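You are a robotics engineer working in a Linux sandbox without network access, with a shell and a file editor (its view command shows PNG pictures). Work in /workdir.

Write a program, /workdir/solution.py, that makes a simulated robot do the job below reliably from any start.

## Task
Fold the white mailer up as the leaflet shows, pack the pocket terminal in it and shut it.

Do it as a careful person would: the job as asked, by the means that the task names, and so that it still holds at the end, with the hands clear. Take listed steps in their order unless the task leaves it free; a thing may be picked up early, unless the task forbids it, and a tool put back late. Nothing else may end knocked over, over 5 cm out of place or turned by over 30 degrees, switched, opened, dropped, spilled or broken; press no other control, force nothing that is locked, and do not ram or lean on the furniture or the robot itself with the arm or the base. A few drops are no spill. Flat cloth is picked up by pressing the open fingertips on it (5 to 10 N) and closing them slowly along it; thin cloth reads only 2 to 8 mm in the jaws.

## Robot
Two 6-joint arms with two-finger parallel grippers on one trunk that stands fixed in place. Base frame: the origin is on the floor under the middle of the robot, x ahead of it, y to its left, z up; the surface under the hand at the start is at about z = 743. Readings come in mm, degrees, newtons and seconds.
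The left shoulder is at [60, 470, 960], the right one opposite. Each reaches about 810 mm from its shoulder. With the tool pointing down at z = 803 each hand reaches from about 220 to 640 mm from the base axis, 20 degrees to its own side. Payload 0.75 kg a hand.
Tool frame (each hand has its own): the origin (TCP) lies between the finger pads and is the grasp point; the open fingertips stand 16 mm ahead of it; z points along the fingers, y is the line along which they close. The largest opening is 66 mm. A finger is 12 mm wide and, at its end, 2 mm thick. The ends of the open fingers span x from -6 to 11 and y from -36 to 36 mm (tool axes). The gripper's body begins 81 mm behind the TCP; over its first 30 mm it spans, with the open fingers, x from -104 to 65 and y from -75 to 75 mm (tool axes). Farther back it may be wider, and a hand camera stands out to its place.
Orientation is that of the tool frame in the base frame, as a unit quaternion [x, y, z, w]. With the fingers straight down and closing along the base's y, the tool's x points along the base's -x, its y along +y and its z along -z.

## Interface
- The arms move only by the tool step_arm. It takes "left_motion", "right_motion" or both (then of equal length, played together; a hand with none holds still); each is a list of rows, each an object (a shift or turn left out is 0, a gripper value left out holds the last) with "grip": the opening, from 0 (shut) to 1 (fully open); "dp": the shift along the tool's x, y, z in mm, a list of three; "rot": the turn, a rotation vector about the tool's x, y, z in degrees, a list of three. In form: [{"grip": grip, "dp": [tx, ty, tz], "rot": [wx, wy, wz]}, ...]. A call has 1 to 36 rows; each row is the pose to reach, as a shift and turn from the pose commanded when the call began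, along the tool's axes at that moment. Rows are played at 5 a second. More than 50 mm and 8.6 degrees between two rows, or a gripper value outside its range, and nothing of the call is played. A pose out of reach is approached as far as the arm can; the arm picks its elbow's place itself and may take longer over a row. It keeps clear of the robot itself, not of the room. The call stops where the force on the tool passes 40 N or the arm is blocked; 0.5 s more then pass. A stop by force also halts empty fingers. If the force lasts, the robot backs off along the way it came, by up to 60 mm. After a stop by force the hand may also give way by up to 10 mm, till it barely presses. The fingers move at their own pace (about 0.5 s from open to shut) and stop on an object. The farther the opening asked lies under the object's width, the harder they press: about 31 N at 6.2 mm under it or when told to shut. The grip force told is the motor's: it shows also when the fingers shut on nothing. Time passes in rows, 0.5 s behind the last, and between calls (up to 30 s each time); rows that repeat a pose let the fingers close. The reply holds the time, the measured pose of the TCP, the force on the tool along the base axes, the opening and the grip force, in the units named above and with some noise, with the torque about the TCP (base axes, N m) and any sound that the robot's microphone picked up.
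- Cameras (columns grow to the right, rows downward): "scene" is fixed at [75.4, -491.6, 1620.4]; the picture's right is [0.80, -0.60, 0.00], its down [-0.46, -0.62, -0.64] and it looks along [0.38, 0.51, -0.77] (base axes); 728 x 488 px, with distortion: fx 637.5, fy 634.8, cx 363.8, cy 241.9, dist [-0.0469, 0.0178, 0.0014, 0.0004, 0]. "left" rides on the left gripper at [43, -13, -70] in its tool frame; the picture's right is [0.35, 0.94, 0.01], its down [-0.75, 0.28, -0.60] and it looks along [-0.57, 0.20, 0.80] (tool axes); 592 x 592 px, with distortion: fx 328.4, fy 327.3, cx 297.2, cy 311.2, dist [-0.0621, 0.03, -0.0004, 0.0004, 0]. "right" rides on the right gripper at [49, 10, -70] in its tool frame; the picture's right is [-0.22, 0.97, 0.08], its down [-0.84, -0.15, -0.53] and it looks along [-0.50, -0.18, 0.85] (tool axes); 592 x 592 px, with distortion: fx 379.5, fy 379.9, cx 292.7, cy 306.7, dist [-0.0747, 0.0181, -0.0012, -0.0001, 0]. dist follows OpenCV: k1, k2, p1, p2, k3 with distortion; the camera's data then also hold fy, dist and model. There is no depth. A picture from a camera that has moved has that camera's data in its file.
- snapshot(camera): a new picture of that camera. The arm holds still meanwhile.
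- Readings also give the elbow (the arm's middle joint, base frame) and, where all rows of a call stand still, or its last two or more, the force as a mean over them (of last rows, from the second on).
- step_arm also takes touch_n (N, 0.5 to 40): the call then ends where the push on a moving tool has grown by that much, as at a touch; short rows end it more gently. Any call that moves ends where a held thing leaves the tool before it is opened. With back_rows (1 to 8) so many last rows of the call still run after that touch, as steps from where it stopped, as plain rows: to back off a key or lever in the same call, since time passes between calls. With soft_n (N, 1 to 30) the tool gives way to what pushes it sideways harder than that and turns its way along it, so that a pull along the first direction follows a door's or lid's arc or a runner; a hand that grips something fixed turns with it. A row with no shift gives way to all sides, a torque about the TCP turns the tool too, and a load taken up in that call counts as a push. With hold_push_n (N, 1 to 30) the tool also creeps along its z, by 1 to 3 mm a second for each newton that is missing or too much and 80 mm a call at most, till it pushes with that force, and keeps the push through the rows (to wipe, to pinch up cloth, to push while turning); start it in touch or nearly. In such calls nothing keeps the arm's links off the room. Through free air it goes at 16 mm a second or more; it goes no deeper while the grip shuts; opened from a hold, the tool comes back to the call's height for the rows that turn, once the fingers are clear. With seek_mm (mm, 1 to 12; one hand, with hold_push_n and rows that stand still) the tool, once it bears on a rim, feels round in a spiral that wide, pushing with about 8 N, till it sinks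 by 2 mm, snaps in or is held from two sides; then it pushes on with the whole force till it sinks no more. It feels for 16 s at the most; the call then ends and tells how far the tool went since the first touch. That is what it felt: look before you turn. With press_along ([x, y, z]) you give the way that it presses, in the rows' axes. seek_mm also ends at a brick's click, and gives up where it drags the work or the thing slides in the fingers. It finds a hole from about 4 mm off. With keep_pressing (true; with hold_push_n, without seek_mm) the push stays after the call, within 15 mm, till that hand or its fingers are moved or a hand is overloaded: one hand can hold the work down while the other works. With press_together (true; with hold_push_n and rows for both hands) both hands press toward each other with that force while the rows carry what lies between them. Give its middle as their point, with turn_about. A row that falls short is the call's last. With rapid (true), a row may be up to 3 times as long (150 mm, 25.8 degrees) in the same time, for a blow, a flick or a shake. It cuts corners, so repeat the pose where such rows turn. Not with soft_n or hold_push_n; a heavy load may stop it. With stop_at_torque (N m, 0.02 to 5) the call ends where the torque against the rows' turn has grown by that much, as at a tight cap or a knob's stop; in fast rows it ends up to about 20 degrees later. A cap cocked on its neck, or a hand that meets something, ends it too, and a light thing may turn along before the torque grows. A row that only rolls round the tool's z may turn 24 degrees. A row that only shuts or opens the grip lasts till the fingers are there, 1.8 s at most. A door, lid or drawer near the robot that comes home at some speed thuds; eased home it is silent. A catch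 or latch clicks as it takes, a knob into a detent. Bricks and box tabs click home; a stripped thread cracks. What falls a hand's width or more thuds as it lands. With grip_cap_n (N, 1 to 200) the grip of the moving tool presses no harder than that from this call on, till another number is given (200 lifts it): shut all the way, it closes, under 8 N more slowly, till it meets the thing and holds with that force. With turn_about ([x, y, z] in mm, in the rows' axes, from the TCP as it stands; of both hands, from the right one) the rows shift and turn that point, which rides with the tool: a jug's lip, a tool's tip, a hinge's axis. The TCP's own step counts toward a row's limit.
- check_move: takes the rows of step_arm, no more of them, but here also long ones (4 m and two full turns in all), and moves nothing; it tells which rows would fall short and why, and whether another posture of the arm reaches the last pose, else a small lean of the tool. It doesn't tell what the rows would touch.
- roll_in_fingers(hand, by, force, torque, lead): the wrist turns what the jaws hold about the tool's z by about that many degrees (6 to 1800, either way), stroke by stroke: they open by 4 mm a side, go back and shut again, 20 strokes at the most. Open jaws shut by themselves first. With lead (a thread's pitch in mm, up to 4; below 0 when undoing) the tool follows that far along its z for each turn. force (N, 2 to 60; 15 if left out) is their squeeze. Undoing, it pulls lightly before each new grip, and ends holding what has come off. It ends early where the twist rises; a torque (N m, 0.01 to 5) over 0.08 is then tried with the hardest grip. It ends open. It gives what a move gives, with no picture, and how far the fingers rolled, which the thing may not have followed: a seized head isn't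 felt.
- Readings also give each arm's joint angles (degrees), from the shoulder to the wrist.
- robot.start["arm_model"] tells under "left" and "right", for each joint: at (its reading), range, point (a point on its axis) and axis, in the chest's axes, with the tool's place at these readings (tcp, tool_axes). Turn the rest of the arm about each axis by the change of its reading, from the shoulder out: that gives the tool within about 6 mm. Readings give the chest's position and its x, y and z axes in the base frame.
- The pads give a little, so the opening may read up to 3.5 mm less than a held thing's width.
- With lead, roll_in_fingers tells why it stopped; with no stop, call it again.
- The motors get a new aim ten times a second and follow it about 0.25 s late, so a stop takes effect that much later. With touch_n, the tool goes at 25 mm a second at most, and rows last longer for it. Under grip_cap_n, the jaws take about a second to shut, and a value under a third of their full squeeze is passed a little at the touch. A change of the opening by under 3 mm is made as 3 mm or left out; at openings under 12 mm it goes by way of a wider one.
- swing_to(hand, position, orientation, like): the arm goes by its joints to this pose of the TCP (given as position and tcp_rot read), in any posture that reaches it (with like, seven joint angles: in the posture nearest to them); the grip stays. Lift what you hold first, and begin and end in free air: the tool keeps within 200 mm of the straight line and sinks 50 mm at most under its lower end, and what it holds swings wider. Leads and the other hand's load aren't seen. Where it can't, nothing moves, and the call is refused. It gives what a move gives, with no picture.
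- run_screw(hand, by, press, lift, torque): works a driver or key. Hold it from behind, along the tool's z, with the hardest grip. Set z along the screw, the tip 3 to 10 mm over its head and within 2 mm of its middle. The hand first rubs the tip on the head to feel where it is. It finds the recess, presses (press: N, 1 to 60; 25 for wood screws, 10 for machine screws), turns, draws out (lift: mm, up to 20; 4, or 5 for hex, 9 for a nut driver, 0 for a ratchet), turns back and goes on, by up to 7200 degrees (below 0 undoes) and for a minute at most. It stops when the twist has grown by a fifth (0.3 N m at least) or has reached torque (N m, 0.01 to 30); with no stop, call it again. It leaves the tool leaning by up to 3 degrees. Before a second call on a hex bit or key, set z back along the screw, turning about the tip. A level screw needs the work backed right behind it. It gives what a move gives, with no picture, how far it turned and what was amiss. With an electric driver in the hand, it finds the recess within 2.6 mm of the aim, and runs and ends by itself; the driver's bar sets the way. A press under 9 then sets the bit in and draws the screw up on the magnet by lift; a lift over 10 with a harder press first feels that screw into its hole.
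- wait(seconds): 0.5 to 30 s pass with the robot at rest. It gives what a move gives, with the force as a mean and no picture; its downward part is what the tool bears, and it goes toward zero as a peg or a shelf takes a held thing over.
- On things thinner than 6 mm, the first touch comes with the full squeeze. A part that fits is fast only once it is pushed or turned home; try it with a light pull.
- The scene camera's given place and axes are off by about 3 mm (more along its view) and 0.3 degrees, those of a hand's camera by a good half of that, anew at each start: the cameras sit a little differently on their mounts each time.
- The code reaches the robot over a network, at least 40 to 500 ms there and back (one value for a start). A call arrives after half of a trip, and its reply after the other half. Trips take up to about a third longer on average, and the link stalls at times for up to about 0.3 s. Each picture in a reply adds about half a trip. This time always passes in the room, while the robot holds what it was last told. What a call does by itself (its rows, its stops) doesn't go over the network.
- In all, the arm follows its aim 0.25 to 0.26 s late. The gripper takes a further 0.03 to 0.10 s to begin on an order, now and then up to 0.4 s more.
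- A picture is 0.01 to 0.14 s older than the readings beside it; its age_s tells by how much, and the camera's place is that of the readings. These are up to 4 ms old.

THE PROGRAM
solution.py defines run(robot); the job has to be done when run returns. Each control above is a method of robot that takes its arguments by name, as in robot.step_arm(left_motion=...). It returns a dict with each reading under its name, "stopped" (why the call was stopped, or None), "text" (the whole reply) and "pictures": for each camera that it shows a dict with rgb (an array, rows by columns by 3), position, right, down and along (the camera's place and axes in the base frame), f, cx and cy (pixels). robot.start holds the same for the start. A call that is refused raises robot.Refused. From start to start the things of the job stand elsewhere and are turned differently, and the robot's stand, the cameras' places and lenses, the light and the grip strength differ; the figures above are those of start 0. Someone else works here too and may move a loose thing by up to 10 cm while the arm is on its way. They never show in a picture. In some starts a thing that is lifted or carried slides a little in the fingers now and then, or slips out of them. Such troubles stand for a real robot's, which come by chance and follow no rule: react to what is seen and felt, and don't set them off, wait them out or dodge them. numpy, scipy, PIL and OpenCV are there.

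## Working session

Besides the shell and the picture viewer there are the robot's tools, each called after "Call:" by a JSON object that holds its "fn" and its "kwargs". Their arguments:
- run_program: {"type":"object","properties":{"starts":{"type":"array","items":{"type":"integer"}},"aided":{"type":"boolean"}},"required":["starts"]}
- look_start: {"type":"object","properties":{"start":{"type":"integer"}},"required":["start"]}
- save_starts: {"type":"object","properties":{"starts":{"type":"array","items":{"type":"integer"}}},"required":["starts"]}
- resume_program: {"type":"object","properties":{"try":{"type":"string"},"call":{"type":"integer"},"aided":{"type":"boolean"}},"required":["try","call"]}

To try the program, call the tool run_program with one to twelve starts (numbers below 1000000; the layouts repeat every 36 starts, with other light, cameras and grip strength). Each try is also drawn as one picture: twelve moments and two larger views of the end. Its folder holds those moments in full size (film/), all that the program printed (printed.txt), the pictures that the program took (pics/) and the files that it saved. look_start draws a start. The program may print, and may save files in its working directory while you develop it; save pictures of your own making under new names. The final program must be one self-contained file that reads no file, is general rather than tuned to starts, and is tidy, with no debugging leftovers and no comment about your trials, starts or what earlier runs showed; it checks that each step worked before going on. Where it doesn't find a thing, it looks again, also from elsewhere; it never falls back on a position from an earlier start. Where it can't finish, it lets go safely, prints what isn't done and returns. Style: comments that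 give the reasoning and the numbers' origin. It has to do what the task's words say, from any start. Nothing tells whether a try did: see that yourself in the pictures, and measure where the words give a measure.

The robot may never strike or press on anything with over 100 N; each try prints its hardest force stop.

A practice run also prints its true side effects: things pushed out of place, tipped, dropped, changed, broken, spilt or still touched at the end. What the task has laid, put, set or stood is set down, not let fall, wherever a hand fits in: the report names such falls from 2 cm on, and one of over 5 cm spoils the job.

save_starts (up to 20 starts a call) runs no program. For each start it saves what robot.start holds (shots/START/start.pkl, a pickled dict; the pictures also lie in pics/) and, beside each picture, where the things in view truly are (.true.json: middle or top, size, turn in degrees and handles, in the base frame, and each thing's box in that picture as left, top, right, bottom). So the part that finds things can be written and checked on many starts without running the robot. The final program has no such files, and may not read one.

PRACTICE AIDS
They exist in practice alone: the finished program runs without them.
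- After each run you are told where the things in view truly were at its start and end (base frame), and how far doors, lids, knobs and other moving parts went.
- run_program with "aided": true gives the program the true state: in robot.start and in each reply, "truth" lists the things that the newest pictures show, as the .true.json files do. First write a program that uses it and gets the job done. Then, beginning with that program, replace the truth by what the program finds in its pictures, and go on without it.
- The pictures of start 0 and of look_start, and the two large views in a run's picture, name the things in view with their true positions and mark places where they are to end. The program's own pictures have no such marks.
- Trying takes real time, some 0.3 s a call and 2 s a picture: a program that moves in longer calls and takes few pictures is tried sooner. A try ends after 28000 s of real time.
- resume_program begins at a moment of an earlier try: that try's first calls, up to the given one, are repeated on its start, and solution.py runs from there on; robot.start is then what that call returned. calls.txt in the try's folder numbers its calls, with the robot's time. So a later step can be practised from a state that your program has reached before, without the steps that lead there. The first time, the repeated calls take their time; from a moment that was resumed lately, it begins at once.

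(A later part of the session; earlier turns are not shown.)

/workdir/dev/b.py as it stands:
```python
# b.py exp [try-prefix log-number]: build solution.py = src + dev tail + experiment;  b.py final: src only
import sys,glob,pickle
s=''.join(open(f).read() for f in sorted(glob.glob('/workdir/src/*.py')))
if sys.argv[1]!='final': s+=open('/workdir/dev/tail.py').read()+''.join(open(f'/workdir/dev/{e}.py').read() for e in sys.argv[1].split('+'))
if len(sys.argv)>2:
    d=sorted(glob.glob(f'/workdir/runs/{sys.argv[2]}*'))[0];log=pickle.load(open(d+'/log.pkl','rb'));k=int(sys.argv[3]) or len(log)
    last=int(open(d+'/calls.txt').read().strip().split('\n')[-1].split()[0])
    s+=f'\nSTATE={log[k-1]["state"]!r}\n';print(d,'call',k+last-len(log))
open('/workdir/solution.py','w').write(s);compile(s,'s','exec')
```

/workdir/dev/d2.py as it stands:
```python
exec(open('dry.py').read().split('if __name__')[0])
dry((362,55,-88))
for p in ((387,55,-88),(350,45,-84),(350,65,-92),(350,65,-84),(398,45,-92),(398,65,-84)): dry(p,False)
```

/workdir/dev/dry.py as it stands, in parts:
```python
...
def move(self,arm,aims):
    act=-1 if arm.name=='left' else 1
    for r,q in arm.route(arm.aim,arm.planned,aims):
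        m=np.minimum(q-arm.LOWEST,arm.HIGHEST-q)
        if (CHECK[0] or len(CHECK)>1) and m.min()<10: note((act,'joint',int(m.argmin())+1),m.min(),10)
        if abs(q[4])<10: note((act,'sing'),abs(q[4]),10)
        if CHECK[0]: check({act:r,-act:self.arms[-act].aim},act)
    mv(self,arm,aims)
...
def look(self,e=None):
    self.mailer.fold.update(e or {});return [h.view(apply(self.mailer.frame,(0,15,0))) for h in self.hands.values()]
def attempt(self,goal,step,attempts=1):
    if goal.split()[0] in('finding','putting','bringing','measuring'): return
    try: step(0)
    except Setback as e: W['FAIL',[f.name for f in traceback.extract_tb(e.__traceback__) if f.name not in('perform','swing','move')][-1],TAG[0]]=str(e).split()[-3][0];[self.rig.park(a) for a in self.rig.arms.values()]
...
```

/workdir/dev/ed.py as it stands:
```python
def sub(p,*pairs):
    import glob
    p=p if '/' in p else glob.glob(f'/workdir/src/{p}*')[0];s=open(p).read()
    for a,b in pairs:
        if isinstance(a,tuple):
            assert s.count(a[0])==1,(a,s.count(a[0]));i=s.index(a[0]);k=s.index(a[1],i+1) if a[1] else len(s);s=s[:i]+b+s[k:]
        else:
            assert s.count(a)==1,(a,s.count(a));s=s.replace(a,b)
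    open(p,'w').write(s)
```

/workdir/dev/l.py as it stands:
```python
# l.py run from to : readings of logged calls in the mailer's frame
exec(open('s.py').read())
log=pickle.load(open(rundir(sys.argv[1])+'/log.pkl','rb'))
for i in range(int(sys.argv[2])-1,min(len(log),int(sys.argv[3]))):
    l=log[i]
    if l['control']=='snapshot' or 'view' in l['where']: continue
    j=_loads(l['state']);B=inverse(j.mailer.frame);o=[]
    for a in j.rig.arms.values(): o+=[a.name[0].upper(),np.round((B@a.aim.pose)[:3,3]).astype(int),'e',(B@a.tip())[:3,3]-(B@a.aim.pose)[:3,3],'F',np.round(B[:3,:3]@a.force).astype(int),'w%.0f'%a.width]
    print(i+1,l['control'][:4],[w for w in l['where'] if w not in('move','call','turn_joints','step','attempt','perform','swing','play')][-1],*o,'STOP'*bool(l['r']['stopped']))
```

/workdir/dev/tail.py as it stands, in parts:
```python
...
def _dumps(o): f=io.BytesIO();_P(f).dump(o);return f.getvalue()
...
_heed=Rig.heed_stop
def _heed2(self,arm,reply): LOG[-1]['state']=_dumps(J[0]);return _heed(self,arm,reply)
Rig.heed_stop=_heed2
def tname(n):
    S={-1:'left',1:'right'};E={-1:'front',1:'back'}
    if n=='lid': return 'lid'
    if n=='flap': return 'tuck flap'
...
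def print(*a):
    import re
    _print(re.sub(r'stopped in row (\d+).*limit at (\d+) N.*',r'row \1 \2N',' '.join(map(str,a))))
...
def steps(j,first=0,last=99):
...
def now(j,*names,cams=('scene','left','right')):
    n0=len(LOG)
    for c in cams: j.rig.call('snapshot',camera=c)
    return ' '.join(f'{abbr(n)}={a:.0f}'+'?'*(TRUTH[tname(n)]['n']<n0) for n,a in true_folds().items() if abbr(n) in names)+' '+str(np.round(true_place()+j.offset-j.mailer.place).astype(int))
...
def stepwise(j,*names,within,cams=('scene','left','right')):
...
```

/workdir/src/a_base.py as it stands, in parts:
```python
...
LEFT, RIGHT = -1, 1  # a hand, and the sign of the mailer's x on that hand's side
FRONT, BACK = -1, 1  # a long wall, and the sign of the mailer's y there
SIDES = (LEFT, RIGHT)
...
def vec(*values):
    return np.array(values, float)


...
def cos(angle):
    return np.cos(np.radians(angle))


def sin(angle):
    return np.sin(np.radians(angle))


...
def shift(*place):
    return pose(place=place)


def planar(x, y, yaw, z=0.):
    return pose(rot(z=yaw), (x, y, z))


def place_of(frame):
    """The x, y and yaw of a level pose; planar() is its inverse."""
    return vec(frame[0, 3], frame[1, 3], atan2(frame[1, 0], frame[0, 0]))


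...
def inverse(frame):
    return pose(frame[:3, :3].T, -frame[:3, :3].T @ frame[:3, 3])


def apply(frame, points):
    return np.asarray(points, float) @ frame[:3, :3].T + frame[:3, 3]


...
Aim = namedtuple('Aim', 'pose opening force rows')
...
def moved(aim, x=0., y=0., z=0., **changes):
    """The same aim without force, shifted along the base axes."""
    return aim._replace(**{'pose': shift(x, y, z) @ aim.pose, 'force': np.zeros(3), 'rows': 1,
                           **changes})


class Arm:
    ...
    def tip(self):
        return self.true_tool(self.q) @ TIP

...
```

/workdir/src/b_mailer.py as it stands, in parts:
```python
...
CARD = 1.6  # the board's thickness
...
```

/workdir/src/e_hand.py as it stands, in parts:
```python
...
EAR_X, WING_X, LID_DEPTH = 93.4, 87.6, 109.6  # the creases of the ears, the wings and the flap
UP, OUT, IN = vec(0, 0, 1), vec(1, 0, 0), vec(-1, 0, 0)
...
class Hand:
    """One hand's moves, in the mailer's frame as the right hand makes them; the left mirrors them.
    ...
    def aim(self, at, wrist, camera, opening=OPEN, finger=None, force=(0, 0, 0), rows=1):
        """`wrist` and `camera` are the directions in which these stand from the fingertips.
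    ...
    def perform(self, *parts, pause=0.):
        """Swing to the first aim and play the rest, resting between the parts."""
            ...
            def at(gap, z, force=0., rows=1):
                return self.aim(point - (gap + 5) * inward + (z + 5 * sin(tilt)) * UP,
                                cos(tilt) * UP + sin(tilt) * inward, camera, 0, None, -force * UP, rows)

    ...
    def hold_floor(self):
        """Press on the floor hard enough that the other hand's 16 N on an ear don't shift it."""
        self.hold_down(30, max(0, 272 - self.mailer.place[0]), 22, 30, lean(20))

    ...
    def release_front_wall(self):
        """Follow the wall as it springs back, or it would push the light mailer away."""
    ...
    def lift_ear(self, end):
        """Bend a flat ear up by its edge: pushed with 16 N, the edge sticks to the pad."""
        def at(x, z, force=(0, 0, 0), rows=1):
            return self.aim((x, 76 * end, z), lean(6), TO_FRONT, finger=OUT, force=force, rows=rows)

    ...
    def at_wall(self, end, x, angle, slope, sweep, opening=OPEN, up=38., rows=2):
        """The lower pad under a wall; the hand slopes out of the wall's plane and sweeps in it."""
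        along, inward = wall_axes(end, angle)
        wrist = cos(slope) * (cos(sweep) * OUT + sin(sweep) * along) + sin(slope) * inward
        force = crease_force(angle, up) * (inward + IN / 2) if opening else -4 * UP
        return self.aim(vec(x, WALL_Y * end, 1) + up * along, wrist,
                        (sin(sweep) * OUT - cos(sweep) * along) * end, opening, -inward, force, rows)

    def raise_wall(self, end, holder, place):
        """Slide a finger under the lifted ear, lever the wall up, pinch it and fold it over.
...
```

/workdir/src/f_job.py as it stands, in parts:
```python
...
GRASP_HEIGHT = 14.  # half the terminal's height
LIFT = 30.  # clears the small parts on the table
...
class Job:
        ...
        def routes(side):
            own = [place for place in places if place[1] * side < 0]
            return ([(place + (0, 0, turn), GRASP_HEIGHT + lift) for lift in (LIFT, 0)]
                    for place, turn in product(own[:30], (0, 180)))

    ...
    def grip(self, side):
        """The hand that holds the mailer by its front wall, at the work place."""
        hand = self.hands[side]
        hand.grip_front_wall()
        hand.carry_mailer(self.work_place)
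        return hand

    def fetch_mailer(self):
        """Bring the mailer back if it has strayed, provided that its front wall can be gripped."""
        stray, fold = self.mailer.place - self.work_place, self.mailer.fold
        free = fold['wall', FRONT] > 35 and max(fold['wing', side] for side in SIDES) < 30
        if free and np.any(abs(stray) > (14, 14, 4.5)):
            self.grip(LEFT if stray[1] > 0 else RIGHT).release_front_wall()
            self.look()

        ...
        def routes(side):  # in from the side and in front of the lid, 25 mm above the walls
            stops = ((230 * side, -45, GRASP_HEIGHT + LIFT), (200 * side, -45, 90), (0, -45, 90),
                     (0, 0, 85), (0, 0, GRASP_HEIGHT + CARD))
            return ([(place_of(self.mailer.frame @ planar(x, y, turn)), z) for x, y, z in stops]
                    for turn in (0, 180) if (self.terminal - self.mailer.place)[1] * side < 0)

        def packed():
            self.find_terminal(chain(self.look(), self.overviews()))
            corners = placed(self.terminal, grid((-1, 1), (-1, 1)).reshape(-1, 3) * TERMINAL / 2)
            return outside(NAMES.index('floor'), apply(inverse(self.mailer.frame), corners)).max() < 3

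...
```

```bash
cd /workdir/dev && python - <<'E'
from ed import sub
sub('e',("job.rig.arms[side], job.mailer\n","job.rig.arms[side], job.mailer\n        self.rise = 0.  # how much higher this hand feels the table than the cameras see it\n"),
("        frame = self.mailer.frame\n        return Aim(","        frame = self.mailer.frame @ shift(0, 0, self.rise)\n        return Aim("),
(("        edge = EAR_X + 52\n","    def at_wall("),'''        edge = EAR_X + 52
        self.perform([at(190, 120), at(edge + 7, 15), at(edge + 7, 0, (0, 0, -7), 5)])
        # The pad has to be right on the table to meet the thin edge; in touch it reads 0.7 mm.
        self.rise = np.clip(self.rise + (self.arm.tip() - self.arm.aim.pose)[2, 3] - .7, -5, 5)
        self.move(at(edge + 7, 0, (0, 0, -4), 2), at(edge, 0, (-16, 0, -4), 3),
                  at(edge, 0, (-16, 0, 4), 5),
                  *[at(EAR_X + 52 * cos(a), 52 * sin(a), (-13 * cos(a), 0, -6.5 * sin(a)))
                    for a in (30, 48)], at(150, 45, rows=2), at(190, 110))

'''),
(("        route = [moved(at(190, 0, 40, 0, up=24), z=80)","        # Beyond 116"),'''        if self.mailer.fold['wall', end] < 35:
            route = [moved(at(190, 0, 40, 0, up=24), z=80), moved(at(158, 0, 40, 0, up=24), z=15),
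                     moved(at(155, 0, 40, 0, up=24), z=4.5, rows=3),
                     moved(at(138, 0, 40, 0, up=27), z=4.5, rows=2),
                     moved(at(108, 0, 40, 0, up=41), z=6, rows=3, force=UP),
                     moved(at(102, 0, 40, 0, up=41), rows=3, force=-2.5 * UP),
                     at(90, 5, 39, 0, up=41, rows=4)]
        else:  # there is room under the wall already
            route = [moved(at(190, *levering[0][1:]), z=80), moved(at(165, *levering[0][1:]))]
        route += [*[at(*row, rows=3) for row in levering],
                  *[at(x, angle, *grip, opening, rows=1) for opening in (55, 44, 33, 22, 12)],
                  at(x, angle, *grip, 0, rows=3)]
'''))
sub('f',("                self.fetch_mailer()\n","                self.fetch_mailer(vec(14, 14, 4.5) / (2 if attempt else 1))\n"),
(("    def fetch_mailer(self):","    def raise_wall("),'''    def fetch_mailer(self, tolerance):
        """Bring the mailer back if it has strayed, by whatever part of it can be got at."""
        stray, fold = self.mailer.place - self.work_place, self.mailer.fold
        if np.all(abs(stray) < tolerance) or max(fold['wing', side] for side in SIDES) > 30:
            return  # folded wings are in the way of a grip
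        if fold['wall', FRONT] >= 35:
            self.grip(LEFT if stray[1] > 0 else RIGHT).release_front_wall()
            self.look()
        elif fold['wall', BACK] >= 35:
            self.raise_wall(BACK)
            self.look()
        else:
            self.line_up_blank()

'''),("def raise_wall(self, end, _):","def raise_wall(self, end, _=0):"),
("""    # ---- folding
""","""    def line_up_blank(self):
        self.attempt('bringing the blank between the hands', partial(self.push_blank, []), 14)

    # ---- folding
"""),
("""        self.attempt('putting the terminal aside', self.park_terminal)
        self.attempt('bringing the blank between the hands', partial(self.push_blank, []), 14)
""","""        self.attempt('putting the terminal aside', self.park_terminal, 6)
        self.line_up_blank()
"""),("self.attempt('packing the terminal', self.pack)","self.attempt('packing the terminal', self.pack, 6)"),
(("        def routes(side):  # in from the side","        def packed():"),'''        def routes(side):  # in from the side and in front of the lid, 25 mm above the walls
            x, y, _ = apply(inverse(self.mailer.frame), self.terminal)
            first = (230 * side, -30, GRASP_HEIGHT + LIFT) if abs(x) > 190 else (x, y, 90)
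            stops = (first, (200 * side, -30, 90), (0, -15, 90), (0, 0, 85), (0, 0, GRASP_HEIGHT + CARD))
            return ([(place_of(self.mailer.frame @ planar(*at, turn)), z) for *at, z in stops]
                    for turn in (0, 180) if x * side > 0)

'''))
E
cat dry.py | head -60; grep -n "carry_mailer" ../src/*.py
```

```text
# dry run of all folding steps at a work place: reach, clearance to table/platform/other hand/panels, footprint
import sys;sys.path.insert(0,'/workdir/dev')
import g,s as N,numpy as np,traceback
from s import *
W={};FOOT=[];CHECK=[True]
def where():
    w=[f.name for f in traceback.extract_stack() if f.filename=='<string>' and f.name not in('move','swing','turn_joints','park','perform','do','fold','attempt','step','<lambda>')];return w[-1] if w else ''
def note(k,d,lim):
    if d<lim: k=(where(),*k);W[k]=min(W.get(k,99),round(d))
def check(P,act):
    j=g.j;Wd={s:g.world(s,a._replace(opening=round(a.opening/6)*6))[0] for s,a in P.items()}
    for k,v in Wd[act].items():
        FOOT.append((where(),apply(inverse(j.mailer.frame),v)))
        if k[0] not in 'tf' or k=='fore': note((act,k,'table'),v[:,2].min()-j.mailer.table,10);note((act,k,'plat'),g.hd(v,g.bx((-200,175),(-605,605),(813,833))),14)
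    for k,v in Wd[-1].items():
        for n,w in Wd[1].items(): note((k,n),g.hd(v,w),20)
mv=Rig.move;tj=Rig.turn_joints;COUNT={};MARG={}
def move(self,arm,aims):
    act=-1 if arm.name=='left' else 1
    for r,q in arm.route(arm.aim,arm.planned,aims):
        m=np.minimum(q-arm.LOWEST,arm.HIGHEST-q)
        if (CHECK[0] or len(CHECK)>1) and m.min()<10: note((act,'joint',int(m.argmin())+1),m.min(),10)
        if abs(q[4])<10: note((act,'sing'),abs(q[4]),10)
        if CHECK[0]: check({act:r,-act:self.arms[-act].aim},act)
    mv(self,arm,aims)
def turn(self,arm,q):
    act=-1 if arm.name=='left' else 1
    if CHECK[0]:
        for r in np.linspace(arm.planned,q,8): check({act:arm.aim._replace(pose=arm.tool(r)@TIP),-act:self.arms[-act].aim},act)
    tj(self,arm,q)
def call(self,c,**a):
    COUNT[c]=COUNT.get(c,0)+1
    for arm in self.arms.values(): arm.q=arm.planned;arm.width=arm.aim.opening or 58
    return dict(stopped=None,text='')
def look(self,e=None):
    self.mailer.fold.update(e or {});return [h.view(apply(self.mailer.frame,(0,15,0))) for h in self.hands.values()]
def attempt(self,goal,step,attempts=1):
    if goal.split()[0] in('finding','putting','bringing','measuring'): return
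    try: step(0)
    except Setback as e: W['FAIL',[f.name for f in traceback.extract_tb(e.__traceback__) if f.name not in('perform','swing','move')][-1],TAG[0]]=str(e).split()[-3][0];[self.rig.park(a) for a in self.rig.arms.values()]
TAG=[''];fo=Job.fold
def fold(self,goal,moves,angles,clicks=0):
    TAG[0]=abbr(list(angles)[0]);fo(self,goal,moves,angles);self.mailer.fold.update({k:v[0] for k,v in angles.items()});self.mailer.place=self.work_place.copy()
Job.fold=fold
Rig.move=move;Rig.turn_joints=turn;Rig.call=call;Rig.picture=lambda*a:None;Job.look=look;Job.attempt=attempt;Job.find_terminal=lambda*a:None
def dry(place,full=True,flat=None):
    W.clear();FOOT.clear();COUNT.clear();CHECK[0]=False
    j=g.j=Job(g.R0);j.arms=j.rig.arms;j.mailer.place=vec(*(flat or place));j.mailer.table=735;j.work_place=vec(*place);j.terminal=vec(400,-330,0)
    for a in j.arms.values(): j.rig.park(a)
    j.look();CHECK[0]=full;j.do();print(place,COUNT if full else '',' '.join(f'{"/".join(map(str,k))}={v}' for k,v in W.items()))
if __name__=='__main__':
    dry((355,25,-90))
    for n in dict(FOOT):
        P=np.vstack([p for k,p in FOOT if k==n]);low=P[P[:,2]<38]
        print(n,'leaflet %.0f'%(P[:,1]-.73*P[:,2]).max(),'' if not len(low) else 'low |x|<%.0f y %.0f..%.0f'%(abs(low[:,0]).max(),low[:,1].min(),low[:,1].max()),end='; ')
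../src/e_hand.py:196:    def carry_mailer(self, place):
../src/e_hand.py:258:        self.carry_mailer(place)
../src/f_job.py:235:        hand.carry_mailer(self.work_place)
```

```bash
cd /workdir/dev && timeout 500 python d2.py | cut -c1-600; cat >> tail.py <<'E'
_le=Hand.lift_ear
def _lift(h,e): _le(h,e);print(len(LOG),'rise',h.side,'%.1f'%h.rise)
Hand.lift_ear=_lift
E
cat > x.py <<'E'
def main(j):
    j.look()
    j.work_place+=(0,25,0)
    steps(j,4,4)
    j.work_place-=(0,25,0)
    steps(j,5,7)
E
python b.py x 076_start12 95
```

```text
/workdir/runs/076_start12 call 95Traceback (most recent call last):
  File "/workdir/dev/d2.py", line 2, in <module>
    dry((362,55,-88))
    ~~~^^^^^^^^^^^^^^
  File "<string>", line 49, in dry
  File "<string>", line 337, in park
  File "<string>", line 30, in turn
  File "<string>", line 333, in turn_joints
  File "<string>", line 27, in _heed2
IndexError: list index out of range
```

Call:
{"fn": "resume_program", "kwargs": {"try": "076_start12", "call": 95, "aided": true}}

```text
start 12: the program ran to its end; ended at 134 s after 0 calls; force stops 0; side effects: none; picture: runs/077_start12/film.png
truly, at the start (base frame, mm): white mailer middle [397.0, 233.0, 731.0], turned -96.0 degrees; pocket terminal middle [550.0, -153.0, 744.0], turned -24.0 degrees; white mailer inside top [401.0, 233.0, 732.0], turned -96.0 degrees; white mailer right inner wall middle [378.0, 56.0, 731.0], turned to 0.0 degrees (shut 90.0, open 0.0); white mailer right wall top middle [381.0, 84.0, 731.0], turned to 0.0 degrees (shut 90.0, open 0.0); white mailer right outer wall middle [384.0, 112.0, 731.0], turned to 0.0 degrees (shut 90.0, open 0.0); white mailer right front ear middle [304.0, 124.0, 731.0], turned to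 -0.0 degrees (shut 90.0, open 0.0); white mailer right back ear middle [464.0, 107.0, 731.0], turned to 0.0 degrees (shut 90.0, open 0.0); white mailer left wall top middle [413.0, 382.0, 731.0], turned to 0.0 degrees (shut 90.0, open 0.0); white mailer left outer wall middle [410.0, 354.0, 731.0], turned to -0.0 degrees (shut 90.0, open 0.0); white mailer left inner wall middle [416.0, 410.0, 731.0], turned to 0.0 degrees (shut 90.0, open 0.0); white mailer left front ear middle [329.0, 359.0, 731.0], turned to -0.0 degrees (shut 90.0, open 0.0); white mailer left back ear middle [489.0, 342.0, 731.0], turned to 0.0 degrees (shut 90.0, open 0.0); white mailer right lid wing middle [549.0, 109.0, 731.0], turned to 0.0 degrees (shut 90.0, open 0.0); white mailer front wall middle [315.0, 242.0, 731.0], turned to 0.0 degrees (shut 90.0, open 0.0); white mailer back wall middle [478.0, 224.0, 731.0], turned to -0.0 degrees (shut 90.0, open 0.0)
truly, at the end (base frame, mm): white mailer middle [424.0, 61.0, 732.0], turned -88.0 degrees; pocket terminal middle [559.0, -227.0, 744.0], turned 1.0 degrees; white mailer inside top [428.0, 62.0, 733.0], turned -88.0 degrees; aerial frame middle [452.0, -446.0, 736.0], turned -78.0 degrees; stripe reader middle [436.0, -371.0, 735.0], turned -37.0 degrees; round speaker middle [500.0, -319.0, 735.0], turned -125.0 degrees; white mailer left inner wall middle [419.0, 240.0, 732.0], turned to -0.0 degrees (shut 90.0, open 0.0); tested board middle [634.0, -435.0, 751.0], turned -68.0 degrees; lower shell middle [553.0, -576.0, 744.0], turned -83.0 degrees; board rest middle [634.0, -435.0, 738.0], turned -68.0 degrees; white mailer left wall top middle [420.0, 212.0, 732.0], turned to 0.0 degrees (shut 90.0, open 0.0); white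 mailer left outer wall middle [421.0, 183.0, 732.0], turned to -0.0 degrees (shut 90.0, open 0.0); white mailer left back ear middle [501.0, 182.0, 732.0], turned to 0.0 degrees (shut 90.0, open 0.0); white mailer left front ear middle [340.0, 177.0, 732.0], turned to 0.0 degrees (shut 90.0, open 0.0); flat battery middle [654.0, -298.0, 735.0], turned -97.0 degrees; white mailer left lid wing middle [586.0, 173.0, 732.0], turned to 0.0 degrees (shut 90.0, open 0.0)
truly, parts that move: white mailer right inner wall turns from 90 (shut) to 0 (open) degrees: 0 at the start, 0 to 0 on the way, 0 at the end; white mailer right wall top turns from 90 (shut) to 0 (open) degrees: 0 at the start, 0 to 0 on the way, 0 at the end; white mailer right outer wall turns from 90 (shut) to 0 (open) degrees: 0 at the start, 0 to 0 on the way, 0 at the end; white mailer right front ear turns from 90 (shut) to 0 (open) degrees: -0 at the start, -0 to -0 on the way, 0 at the end; white mailer right back ear turns from 90 (shut) to 0 (open) degrees: 0 at the start, 0 to 0 on the way, 0 at the end; white mailer left wall top turns from 90 (shut) to 0 (open) degrees: 0 at the start, 0 to 0 on the way, 0 at the end; white mailer left outer wall turns from 90 (shut) to 0 (open) degrees: -0 at the start, -0 to -0 on the way, -0 at the end; white mailer left inner wall turns from 90 (shut) to 0 (open) degrees: 0 at the start, 0 to 0 on the way, -0 at the end
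ne 1978, in look
    def look(j,e=None): j.expected=e or {};return _look(j,e)
                                                  ~~~~~^^^^^
  File "solution.py", line 1637, in look
    views = [hand.view(middle) for hand in self.hands.values()]
             ~~~~~~~~~^^^^^^^^
  File "solution.py", line 1077, in view
    aim = self.with_mailer_at((*target[:2], WORK_YAW), self.aim((0, 0, 0), wrist, camera))
                                                       ~~~~~~~~^^^^^^^^^^^^^^^^^^^^^^^^^^
  File "solution.py", line 1016, in aim
    frame = self.mailer.frame @ shift(0, 0, self.rise)
                                            ^^^^^^^^^
AttributeError: 'Hand' object has no attribute 'rise'

cpu 0
```

```bash
cd /workdir/dev && python - <<'E'
from ed import sub
sub('/workdir/dev/tail.py',("def _heed2(self,arm,reply): LOG[-1]['state']=_dumps(J[0]);return _heed(self,arm,reply)\n","def _heed2(self,arm,reply):\n    if LOG: LOG[-1]['state']=_dumps(J[0])\n    return _heed(self,arm,reply)\nHand.rise=0.\n"))
E
timeout 500 python d2.py | cut -c1-700; python b.py x 076_start12 95
```

```text
(362, 55, -88) {'swing_to': 87, 'step_arm': 158, 'wait': 6} where/-1/cam/table=9 where/cam/d405=19 where/-1/rail/plat=13 FAIL/check_grip/L=i
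(387, 55, -88)  FAIL/check_grip/L=i
(350, 45, -84)  FAIL/fold_front_ear/LFE=l FAIL/check_grip/L=i
(350, 65, -92)  FAIL/check_grip/L=i
(350, 65, -84)  FAIL/fold_front_ear/LFE=l FAIL/check_grip/L=i
(398, 45, -92)  FAIL/crease_back_wall/BW=l FAIL/check_grip/L=i FAIL/back_up/L=l
(398, 65, -84)  FAIL/check_grip/L=i
/workdir/runs/076_start12 call 95
```

Call:
{"fn": "resume_program", "kwargs": {"try": "076_start12", "call": 95, "aided": true}}

```text
start 12: the program ran to its end; ended at 256 s after 80 calls; force stops 0; side effects: none; picture: runs/078_start12/film.png
truly, at the start (base frame, mm): white mailer middle [397.0, 233.0, 731.0], turned -96.0 degrees; pocket terminal middle [550.0, -153.0, 744.0], turned -24.0 degrees; white mailer inside top [401.0, 233.0, 732.0], turned -96.0 degrees; white mailer right inner wall middle [378.0, 56.0, 731.0], turned to 0.0 degrees (shut 90.0, open 0.0); white mailer right wall top middle [381.0, 84.0, 731.0], turned to 0.0 degrees (shut 90.0, open 0.0); white mailer right outer wall middle [384.0, 112.0, 731.0], turned to 0.0 degrees (shut 90.0, open 0.0); white mailer right front ear middle [304.0, 124.0, 731.0], turned to -0.0 degrees (shut 90.0, open 0.0); white mailer right back ear middle [464.0, 107.0, 731.0], turned to 0.0 degrees (shut 90.0, open 0.0); white mailer left wall top middle [413.0, 382.0, 731.0], turned to 0.0 degrees (shut 90.0, open 0.0); white mailer left outer wall middle [410.0, 354.0, 731.0], turned to -0.0 degrees (shut 90.0, open 0.0); white mailer left inner wall middle [416.0, 410.0, 731.0], turned to 0.0 degrees (shut 90.0, open 0.0); white mailer left front ear middle [329.0, 359.0, 731.0], turned to -0.0 degrees (shut 90.0, open 0.0); white mailer left back ear middle [489.0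, 342.0, 731.0], turned to 0.0 degrees (shut 90.0, open 0.0); white mailer right lid wing middle [549.0, 109.0, 731.0], turned to 0.0 degrees (shut 90.0, open 0.0); white mailer front wall middle [315.0, 242.0, 731.0], turned to 0.0 degrees (shut 90.0, open 0.0); white mailer back wall middle [478.0, 224.0, 731.0], turned to -0.0 degrees (shut 90.0, open 0.0)
truly, at the end (base frame, mm): white mailer middle [425.0, 57.0, 733.0], turned -89.0 degrees; pocket terminal middle [559.0, -227.0, 744.0], turned 1.0 degrees; white mailer inside top [429.0, 57.0, 734.0], turned -89.0 degrees; white mailer left inner wall middle [423.0, 235.0, 733.0], turned to -0.0 degrees (shut 90.0, open 0.0); white mailer left wall top middle [424.0, 207.0, 733.0], turned to 0.0 degrees (shut 90.0, open 0.0); white mailer left outer wall middle [424.0, 179.0, 733.0], turned to 0.0 degrees (shut 90.0, open 0.0); white mailer left back ear middle [505.0, 164.0, 753.0], turned to 58.9 degrees (shut 90.0, open 0.0); white mailer left front ear middle [344.0, 174.0, 735.0], turned to 0.0 degrees (shut 90.0, open 0.0); white mailer right inner wall middle [427.0, -121.0, 733.0], turned to 0.0 degrees (shut 90.0, open 0.0); round speaker middle [500.0, -319.0, 735.0], turned -125.0 degrees; white mailer right wall top middle [427.0, -93.0, 733.0], turned to 0.0 degrees (shut 90.0, open 0.0); white mailer right back ear middle [507.0, -60.0, 732.0], turned to 0.0 degrees (shut 90.0, open 0.0); white mailer right outer wall middle [427.0, -65.0, 733.0], turned to 0.0 degrees (shut 90.0, open 0.0); white mailer right lid wing middle [592.0, -48.0, 732.0], turned to 0.0 degrees (shut 90.0, open 0.0); flat battery middle [654.0, -298.0, 735.0], turned -97.0 degrees; white mailer left lid wing middle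 [589.0, 165.0, 732.0], turned to 0.0 degrees (shut 90.0, open 0.0)
truly, parts that move: white mailer right inner wall turns from 90 (shut) to 0 (open) degrees: 0 at the start, 0 to 0 on the way, 0 at the end; white mailer right wall top turns from 90 (shut) to 0 (open) degrees: 0 at the start, 0 to 0 on the way, 0 at the end; white mailer right outer wall turns from 90 (shut) to 0 (open) degrees: 0 at the start, 0 to 0.1 on the way, 0 at the end; white mailer right front ear turns from 90 (shut) to 0 (open) degrees: -0 at the start, -0 to -0 on the way, 0 at the end; white mailer right back ear turns from 90 (shut) to 0 (open) degrees: 0 at the start, 0 to 0 on the way, 0 at the end; white mailer left wall top turns from 90 (shut) to 0 (open) degrees: 0 at the start, 0 to 0 on the way, 0 at the end; white mailer left outer wall turns from 90 (shut) to 0 (open) degrees: -0 at the start, -0 to -0 on the way, 0 at the end; white mailer left inner wall turns from 90 (shut) to 0 (open) degrees: 0 at the start, 0 to 0 on the way, -0 at the end
5 T [422  62 -88] q85 [ 0.   2.3 -0.2]   
11 rise -1 -2.0
raising the long walls: the left hand has missed the card
29 T [423  57 -90] q84 LBE=59  
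raising the long walls: a place is out of the right arm's reach
48 T [423  57 -90] q82   
raising the long walls: a place is out of the right arm's reach
67 T [423  57 -90] q81 LFE=5  
raising the long walls: a place is out of the right arm's reach
80 UNFINISHED raising the long walls
cpu 8
```

```bash
cd /workdir/dev; python l.py 078 8 14 | cut -c1-130; cat > x.py <<'E'
def main(j):
    j.look()
    j.hands[1].hold_floor();j.hands[-1].lift_ear(1)
    print(now(j,'LBE','BW'))
    stepwise(j,'LBE','BW',within=('raise_wall',),cams=('scene','left'))
    Hand.check_pinch=lambda s:1/0
    try: j.hands[-1].raise_wall(1,j.hands[1],j.work_place)
    except ZeroDivisionError: pass
E
python b.py x 076_start12 95
```

```text
8 step hold_down L [-154   14  167] e [ 1.  -0.6 -1.5] F [-1 -2  0] w66 R [30  0  4] e [ 0.1 -3.4 -3.6] F [ 1  0 15] w30 
9 swin lift_ear L [-157   76  123] e [-1.1 -0.3 -0.6] F [-2 -2  0] w66 R [30  0  4] e [ 0.1 -3.4 -3.7] F [ 0  0 17] w30 
10 step lift_ear L [-120   76    3] e [ 1.3  0.1 -1.3] F [ 1 -1  5] w66 R [30  0  4] e [ 0.1 -3.3 -3.7] F [ 0  0 15] w30 
11 step lift_ear L [-157   76  111] e [-3.3 -1.9 -2.2] F [ 1  2 -1] w66 R [30  0  4] e [ 1.8 -2.8 -3.9] F [ 4 -2 18] w30 
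12 swin raise_wall L [-169   80  104] e [-0.3 -1.4 -1.7] F [0 0 1] w66 R [30  0  4] e [ 1.8 -2.8 -3.9] F [ 3 -2 18] w30 
13 step raise_wall L [-80  72  34] e [ 2.4 -4.7 -1.6] F [-1 -4  1] w0 R [30  0  4] e [ 1.8 -2.8 -3.9] F [ 2 -1 17] w30 
14 step raise_wall L [-80  75  32] e [-3.  -2.3 -5.6] F [-1 -3  2] w0 R [30  0  4] e [ 1.8 -2.8 -3.9] F [ 3 -1 18] w30 
/workdir/runs/076_start12 call 95
```

Call:
{"fn": "resume_program", "kwargs": {"try": "076_start12", "call": 95, "aided": true}}

```text
start 12: the program ran to its end; ended at 181 s after 66 calls; force stops 0; side effects: pack box is still touched; pack box back is still touched; pack box left back ear is still touched; picture: runs/079_start12/film.png
truly, at the start (base frame, mm): white mailer middle [397.0, 233.0, 731.0], turned -96.0 degrees; pocket terminal middle [550.0, -153.0, 744.0], turned -24.0 degrees; white mailer inside top [401.0, 233.0, 732.0], turned -96.0 degrees; white mailer right inner wall middle [378.0, 56.0, 731.0], turned to 0.0 degrees (shut 90.0, open 0.0); white mailer right wall top middle [381.0, 84.0, 731.0], turned to 0.0 degrees (shut 90.0, open 0.0); white mailer right outer wall middle [384.0, 112.0, 731.0], turned to 0.0 degrees (shut 90.0, open 0.0); white mailer right front ear middle [304.0, 124.0, 731.0], turned to -0.0 degrees (shut 90.0, open 0.0); white mailer right back ear middle [464.0, 107.0, 731.0], turned to 0.0 degrees (shut 90.0, open 0.0); white mailer left wall top middle [413.0, 382.0, 731.0], turned to 0.0 degrees (shut 90.0, open 0.0); white mailer left outer wall middle [410.0, 354.0, 731.0], turned to -0.0 degrees (shut 90.0, open 0.0); white mailer left inner wall middle [416.0, 410.0, 731.0], turned to 0.0 degrees (shut 90.0, open 0.0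); white mailer left front ear middle [329.0, 359.0, 731.0], turned to -0.0 degrees (shut 90.0, open 0.0); white mailer left back ear middle [489.0, 342.0, 731.0], turned to 0.0 degrees (shut 90.0, open 0.0); white mailer right lid wing middle [549.0, 109.0, 731.0], turned to 0.0 degrees (shut 90.0, open 0.0); white mailer front wall middle [315.0, 242.0, 731.0], turned to 0.0 degrees (shut 90.0, open 0.0); white mailer back wall middle [478.0, 224.0, 731.0], turned to -0.0 degrees (shut 90.0, open 0.0)
truly, at the end (base frame, mm): white mailer middle [422.0, 60.0, 731.0], turned -87.0 degrees; pocket terminal middle [559.0, -227.0, 744.0], turned 1.0 degrees; white mailer inside top [426.0, 61.0, 732.0], turned -87.0 degrees; white mailer left back ear middle [485.0, 182.0, 752.0], turned to -0.4 degrees (shut 90.0, open 0.0); white mailer left lid wing middle [531.0, 173.0, 823.0], turned to -1.3 degrees (shut 90.0, open 0.0); white mailer back wall middle [491.0, 64.0, 754.0], turned to 58.0 degrees (shut 90.0, open 0.0); white mailer front wall middle [340.0, 56.0, 732.0], turned to 0.0 degrees (shut 90.0, open 0.0); white mailer left outer wall middle [415.0, 182.0, 732.0], turned to 0.0 degrees (shut 90.0, open 0.0); white mailer right outer wall middle [428.0, -61.0, 732.0], turned to 0.1 degrees (shut 90.0, open 0.0); white mailer left wall top middle [414.0, 211.0, 732.0], turned to 0.0 degrees (shut 90.0, open 0.0); white mailer right back ear middle [497.0, -54.0, 752.0], turned to 0.0 degrees (shut 90.0, open 0.0); white mailer lid middle [535.0, 66.0, 822.0], turned to -0.8 degrees (shut 90.0, open 0.0); white mailer right front ear middle [347.0, -61.0, 732.0], turned to 0.1 degrees (shut 90.0, open 0.0); white mailer left inner wall middle [412.0, 238.0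, 732.0], turned to -0.0 degrees (shut 90.0, open 0.0); white mailer right wall top middle [429.0, -90.0, 732.0], turned to 0.0 degrees (shut 90.0, open 0.0); white mailer right inner wall middle [431.0, -117.0, 732.0], turned to 0.0 degrees (shut 90.0, open 0.0)
truly, parts that move: white mailer right inner wall turns from 90 (shut) to 0 (open) degrees: 0 at the start, 0 to 0 on the way, 0 at the end; white mailer right wall top turns from 90 (shut) to 0 (open) degrees: 0 at the start, 0 to 0 on the way, 0 at the end; white mailer right outer wall turns from 90 (shut) to 0 (open) degrees: 0 at the start, 0 to 0.1 on the way, 0.1 at the end; white mailer right front ear turns from 90 (shut) to 0 (open) degrees: -0 at the start, -0 to 0.1 on the way, 0.1 at the end; white mailer right back ear turns from 90 (shut) to 0 (open) degrees: 0 at the start, 0 to 0 on the way, 0 at the end; white mailer left wall top turns from 90 (shut) to 0 (open) degrees: 0 at the start, 0 to 0 on the way, 0 at the end; white mailer left outer wall turns from 90 (shut) to 0 (open) degrees: -0 at the start, -0 to -0 on the way, 0 at the end; white mailer left inner wall turns from 90 (shut) to 0 (open) degrees: 0 at the start, 0 to 0 on the way, -0 at the end
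5 T [422  62 -88] q85 [ 0.   2.3 -0.2]   
11 rise -1 -1.9
BW=-0 LBE=7 [ 1 -4 -1]
16 l [-169   80  104] [-1 -3 -3] F [ 0 -2  0] w66 BW=-0 LBE=7 [ 1 -4 -1]
19 l [-137   80   39] [ 1 -2 -2] F [-1 -2  1] w66 BW=-0 LBE=7 [ 1 -4 -1]
22 l [-134   80   29] [-1  1 -1] F [-1 -3  2] w66 BW=-0 LBE=7 [ 1 -4 -1]
25 l [-117   83   29] [-1  1 -1] F [-2 -2  1] w66 BW=-0 LBE=7 [ 1 -4 -1]
28 l [-87  97  30] [-1  0  0] F [-1 -3  0] w66 BW=-0 LBE=28 [ 1 -4 -1]
31 l [-81  97  24] [-3  3  1] F [-4 -4  6] w66 BW=0 LBE=26 [ 1 -4 -1]
34 l [-69  95  28] [-5  2 -2] F [-2  3  0] w66 BW=0 LBE=31 [ 1 -4 -1]
37 l [-67  83  36] [-7  3 -6] F [-2  4 -4] w66 BW=7 LBE=36 [ 1 -4 -1]
40 l [-67  72  42] [-10   5  -7] F [-3  6 -6] w66 BW=19 LBE=33 [ 1 -4 -1]
43 l [-70  58  46] [-12   6  -6] F [-7  0 -2] w66 BW=35 LBE=32 [ 1 -4 -1]
46 l [-80  46  49] [-4  3 -1] F [-1  0 -1] w66 BW=62 LBE=16 [ 1 -4 -1]
49 l [-80  51  46] [-2  1  0] F [-2  0  1] w55 BW=64 LBE=16 [ 0 -3 -1]
52 l [-80  56  43] [-1  1  1] F [-1  1  1] w45 BW=65 LBE=16 [ 0 -3 -1]
55 l [-80  61  40] [-1  0  0] F [-2 -1  0] w33 BW=66 LBE=16 [ 0 -3 -1]
58 l [-80  65  38] [-1  1  0] F [-1  1  0] w22 BW=64 LBE=16 [ 0 -3 -1]
61 l [-80  70  35] [-1  0  0] F [-1 -2  1] w13 BW=64 LBE=16 [ 0 -3  0]
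64 l [-80  75  32] [-3 -1 -1] F [-2 -5  5] w1 BW=58 LBE=-0 [-2 -3  1]
cpu 2
```

```bash
cd /workdir/dev
python - <<'E'
from ed import sub
sub('e',("""                     moved(at(108, 0, 40, 0, up=41), z=6, rows=3, force=UP),
                     moved(at(102, 0, 40, 0, up=41), rows=3, force=-2.5 * UP),
                     at(90, 5, 39, 0, up=41, rows=4)]
""","""                     moved(at(112, 0, 40, 0, up=41), z=6, rows=3, force=UP),
                     moved(at(96, 0, 40, 0, up=41), z=5, rows=3),
                     moved(at(87, 0, 40, 0, up=41), rows=5, force=-2 * UP),
                     at(85, 5, 39, 0, up=41, rows=4)]
"""),("BACK: ((85, 17, 34, 4)","BACK: ((84, 17, 34, 4)"),("FRONT: ((85, 17, 38, 3)","FRONT: ((84, 17, 38, 3)"),
("""        A fingertip that rubs forward on the table jams, and one that is over 5 mm up only folds the
        ear. So it touches down just short of the crease, and goes under the wall as it rises.
""","""        A fingertip that rubs forward on the table jams, and one that lifts the ear over 5 mm from
        its crease only folds the ear. So it goes in aloft, and slides down the ear to the crease.
"""))
sub('f',(("    def raise_wall(self, end, _=0):","        worker, holder"),"""    def raise_wall(self, end, attempt=0):
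        side = end if attempt % 3 == 2 else -end  # this hand reaches better; the other has a fresh ear
"""),("if self.mailer.fold['ear', side, end] < 15:","if max(self.mailer.fold['ear', side, end], self.mailer.fold['wall', end]) < 15:"),
("def attempt(self, goal, step, attempts=4):","def attempt(self, goal, step, attempts=6):"),("self.park_terminal, 6)","self.park_terminal)"),("self.pack, 6)","self.pack)"))
E
grep -n "attempt)" ../src/f_job.py | grep "\*"; cat > x.py <<'E'
def main(j):
    j.look()
    j.work_place+=(0,25,0)
    steps(j,4,4)
    j.work_place-=(0,25,0)
    steps(j,5,8)
E
python b.py x 078 29
```

```text
263:        self.hands[side].straighten_front_ear(-25 - 8 * attempt)
268:        self.hands[LEFT].crease_front_wall(152 + 4 * attempt)
273:        self.hands[LEFT].crease_back_wall(146 + 4 * attempt)
278:        self.hands[side].fold_back_ear(158 + 4 * attempt)
283:        self.hands[side].fold_front_ear(158 + 4 * attempt)
322:        self.hands[LEFT].bend_lid_back(-65 - 5 * attempt)
346:        self.hands[RIGHT].fold_flap(LID_UPRIGHT, 115 + 5 * attempt)
/workdir/runs/078_start12 call 124
```

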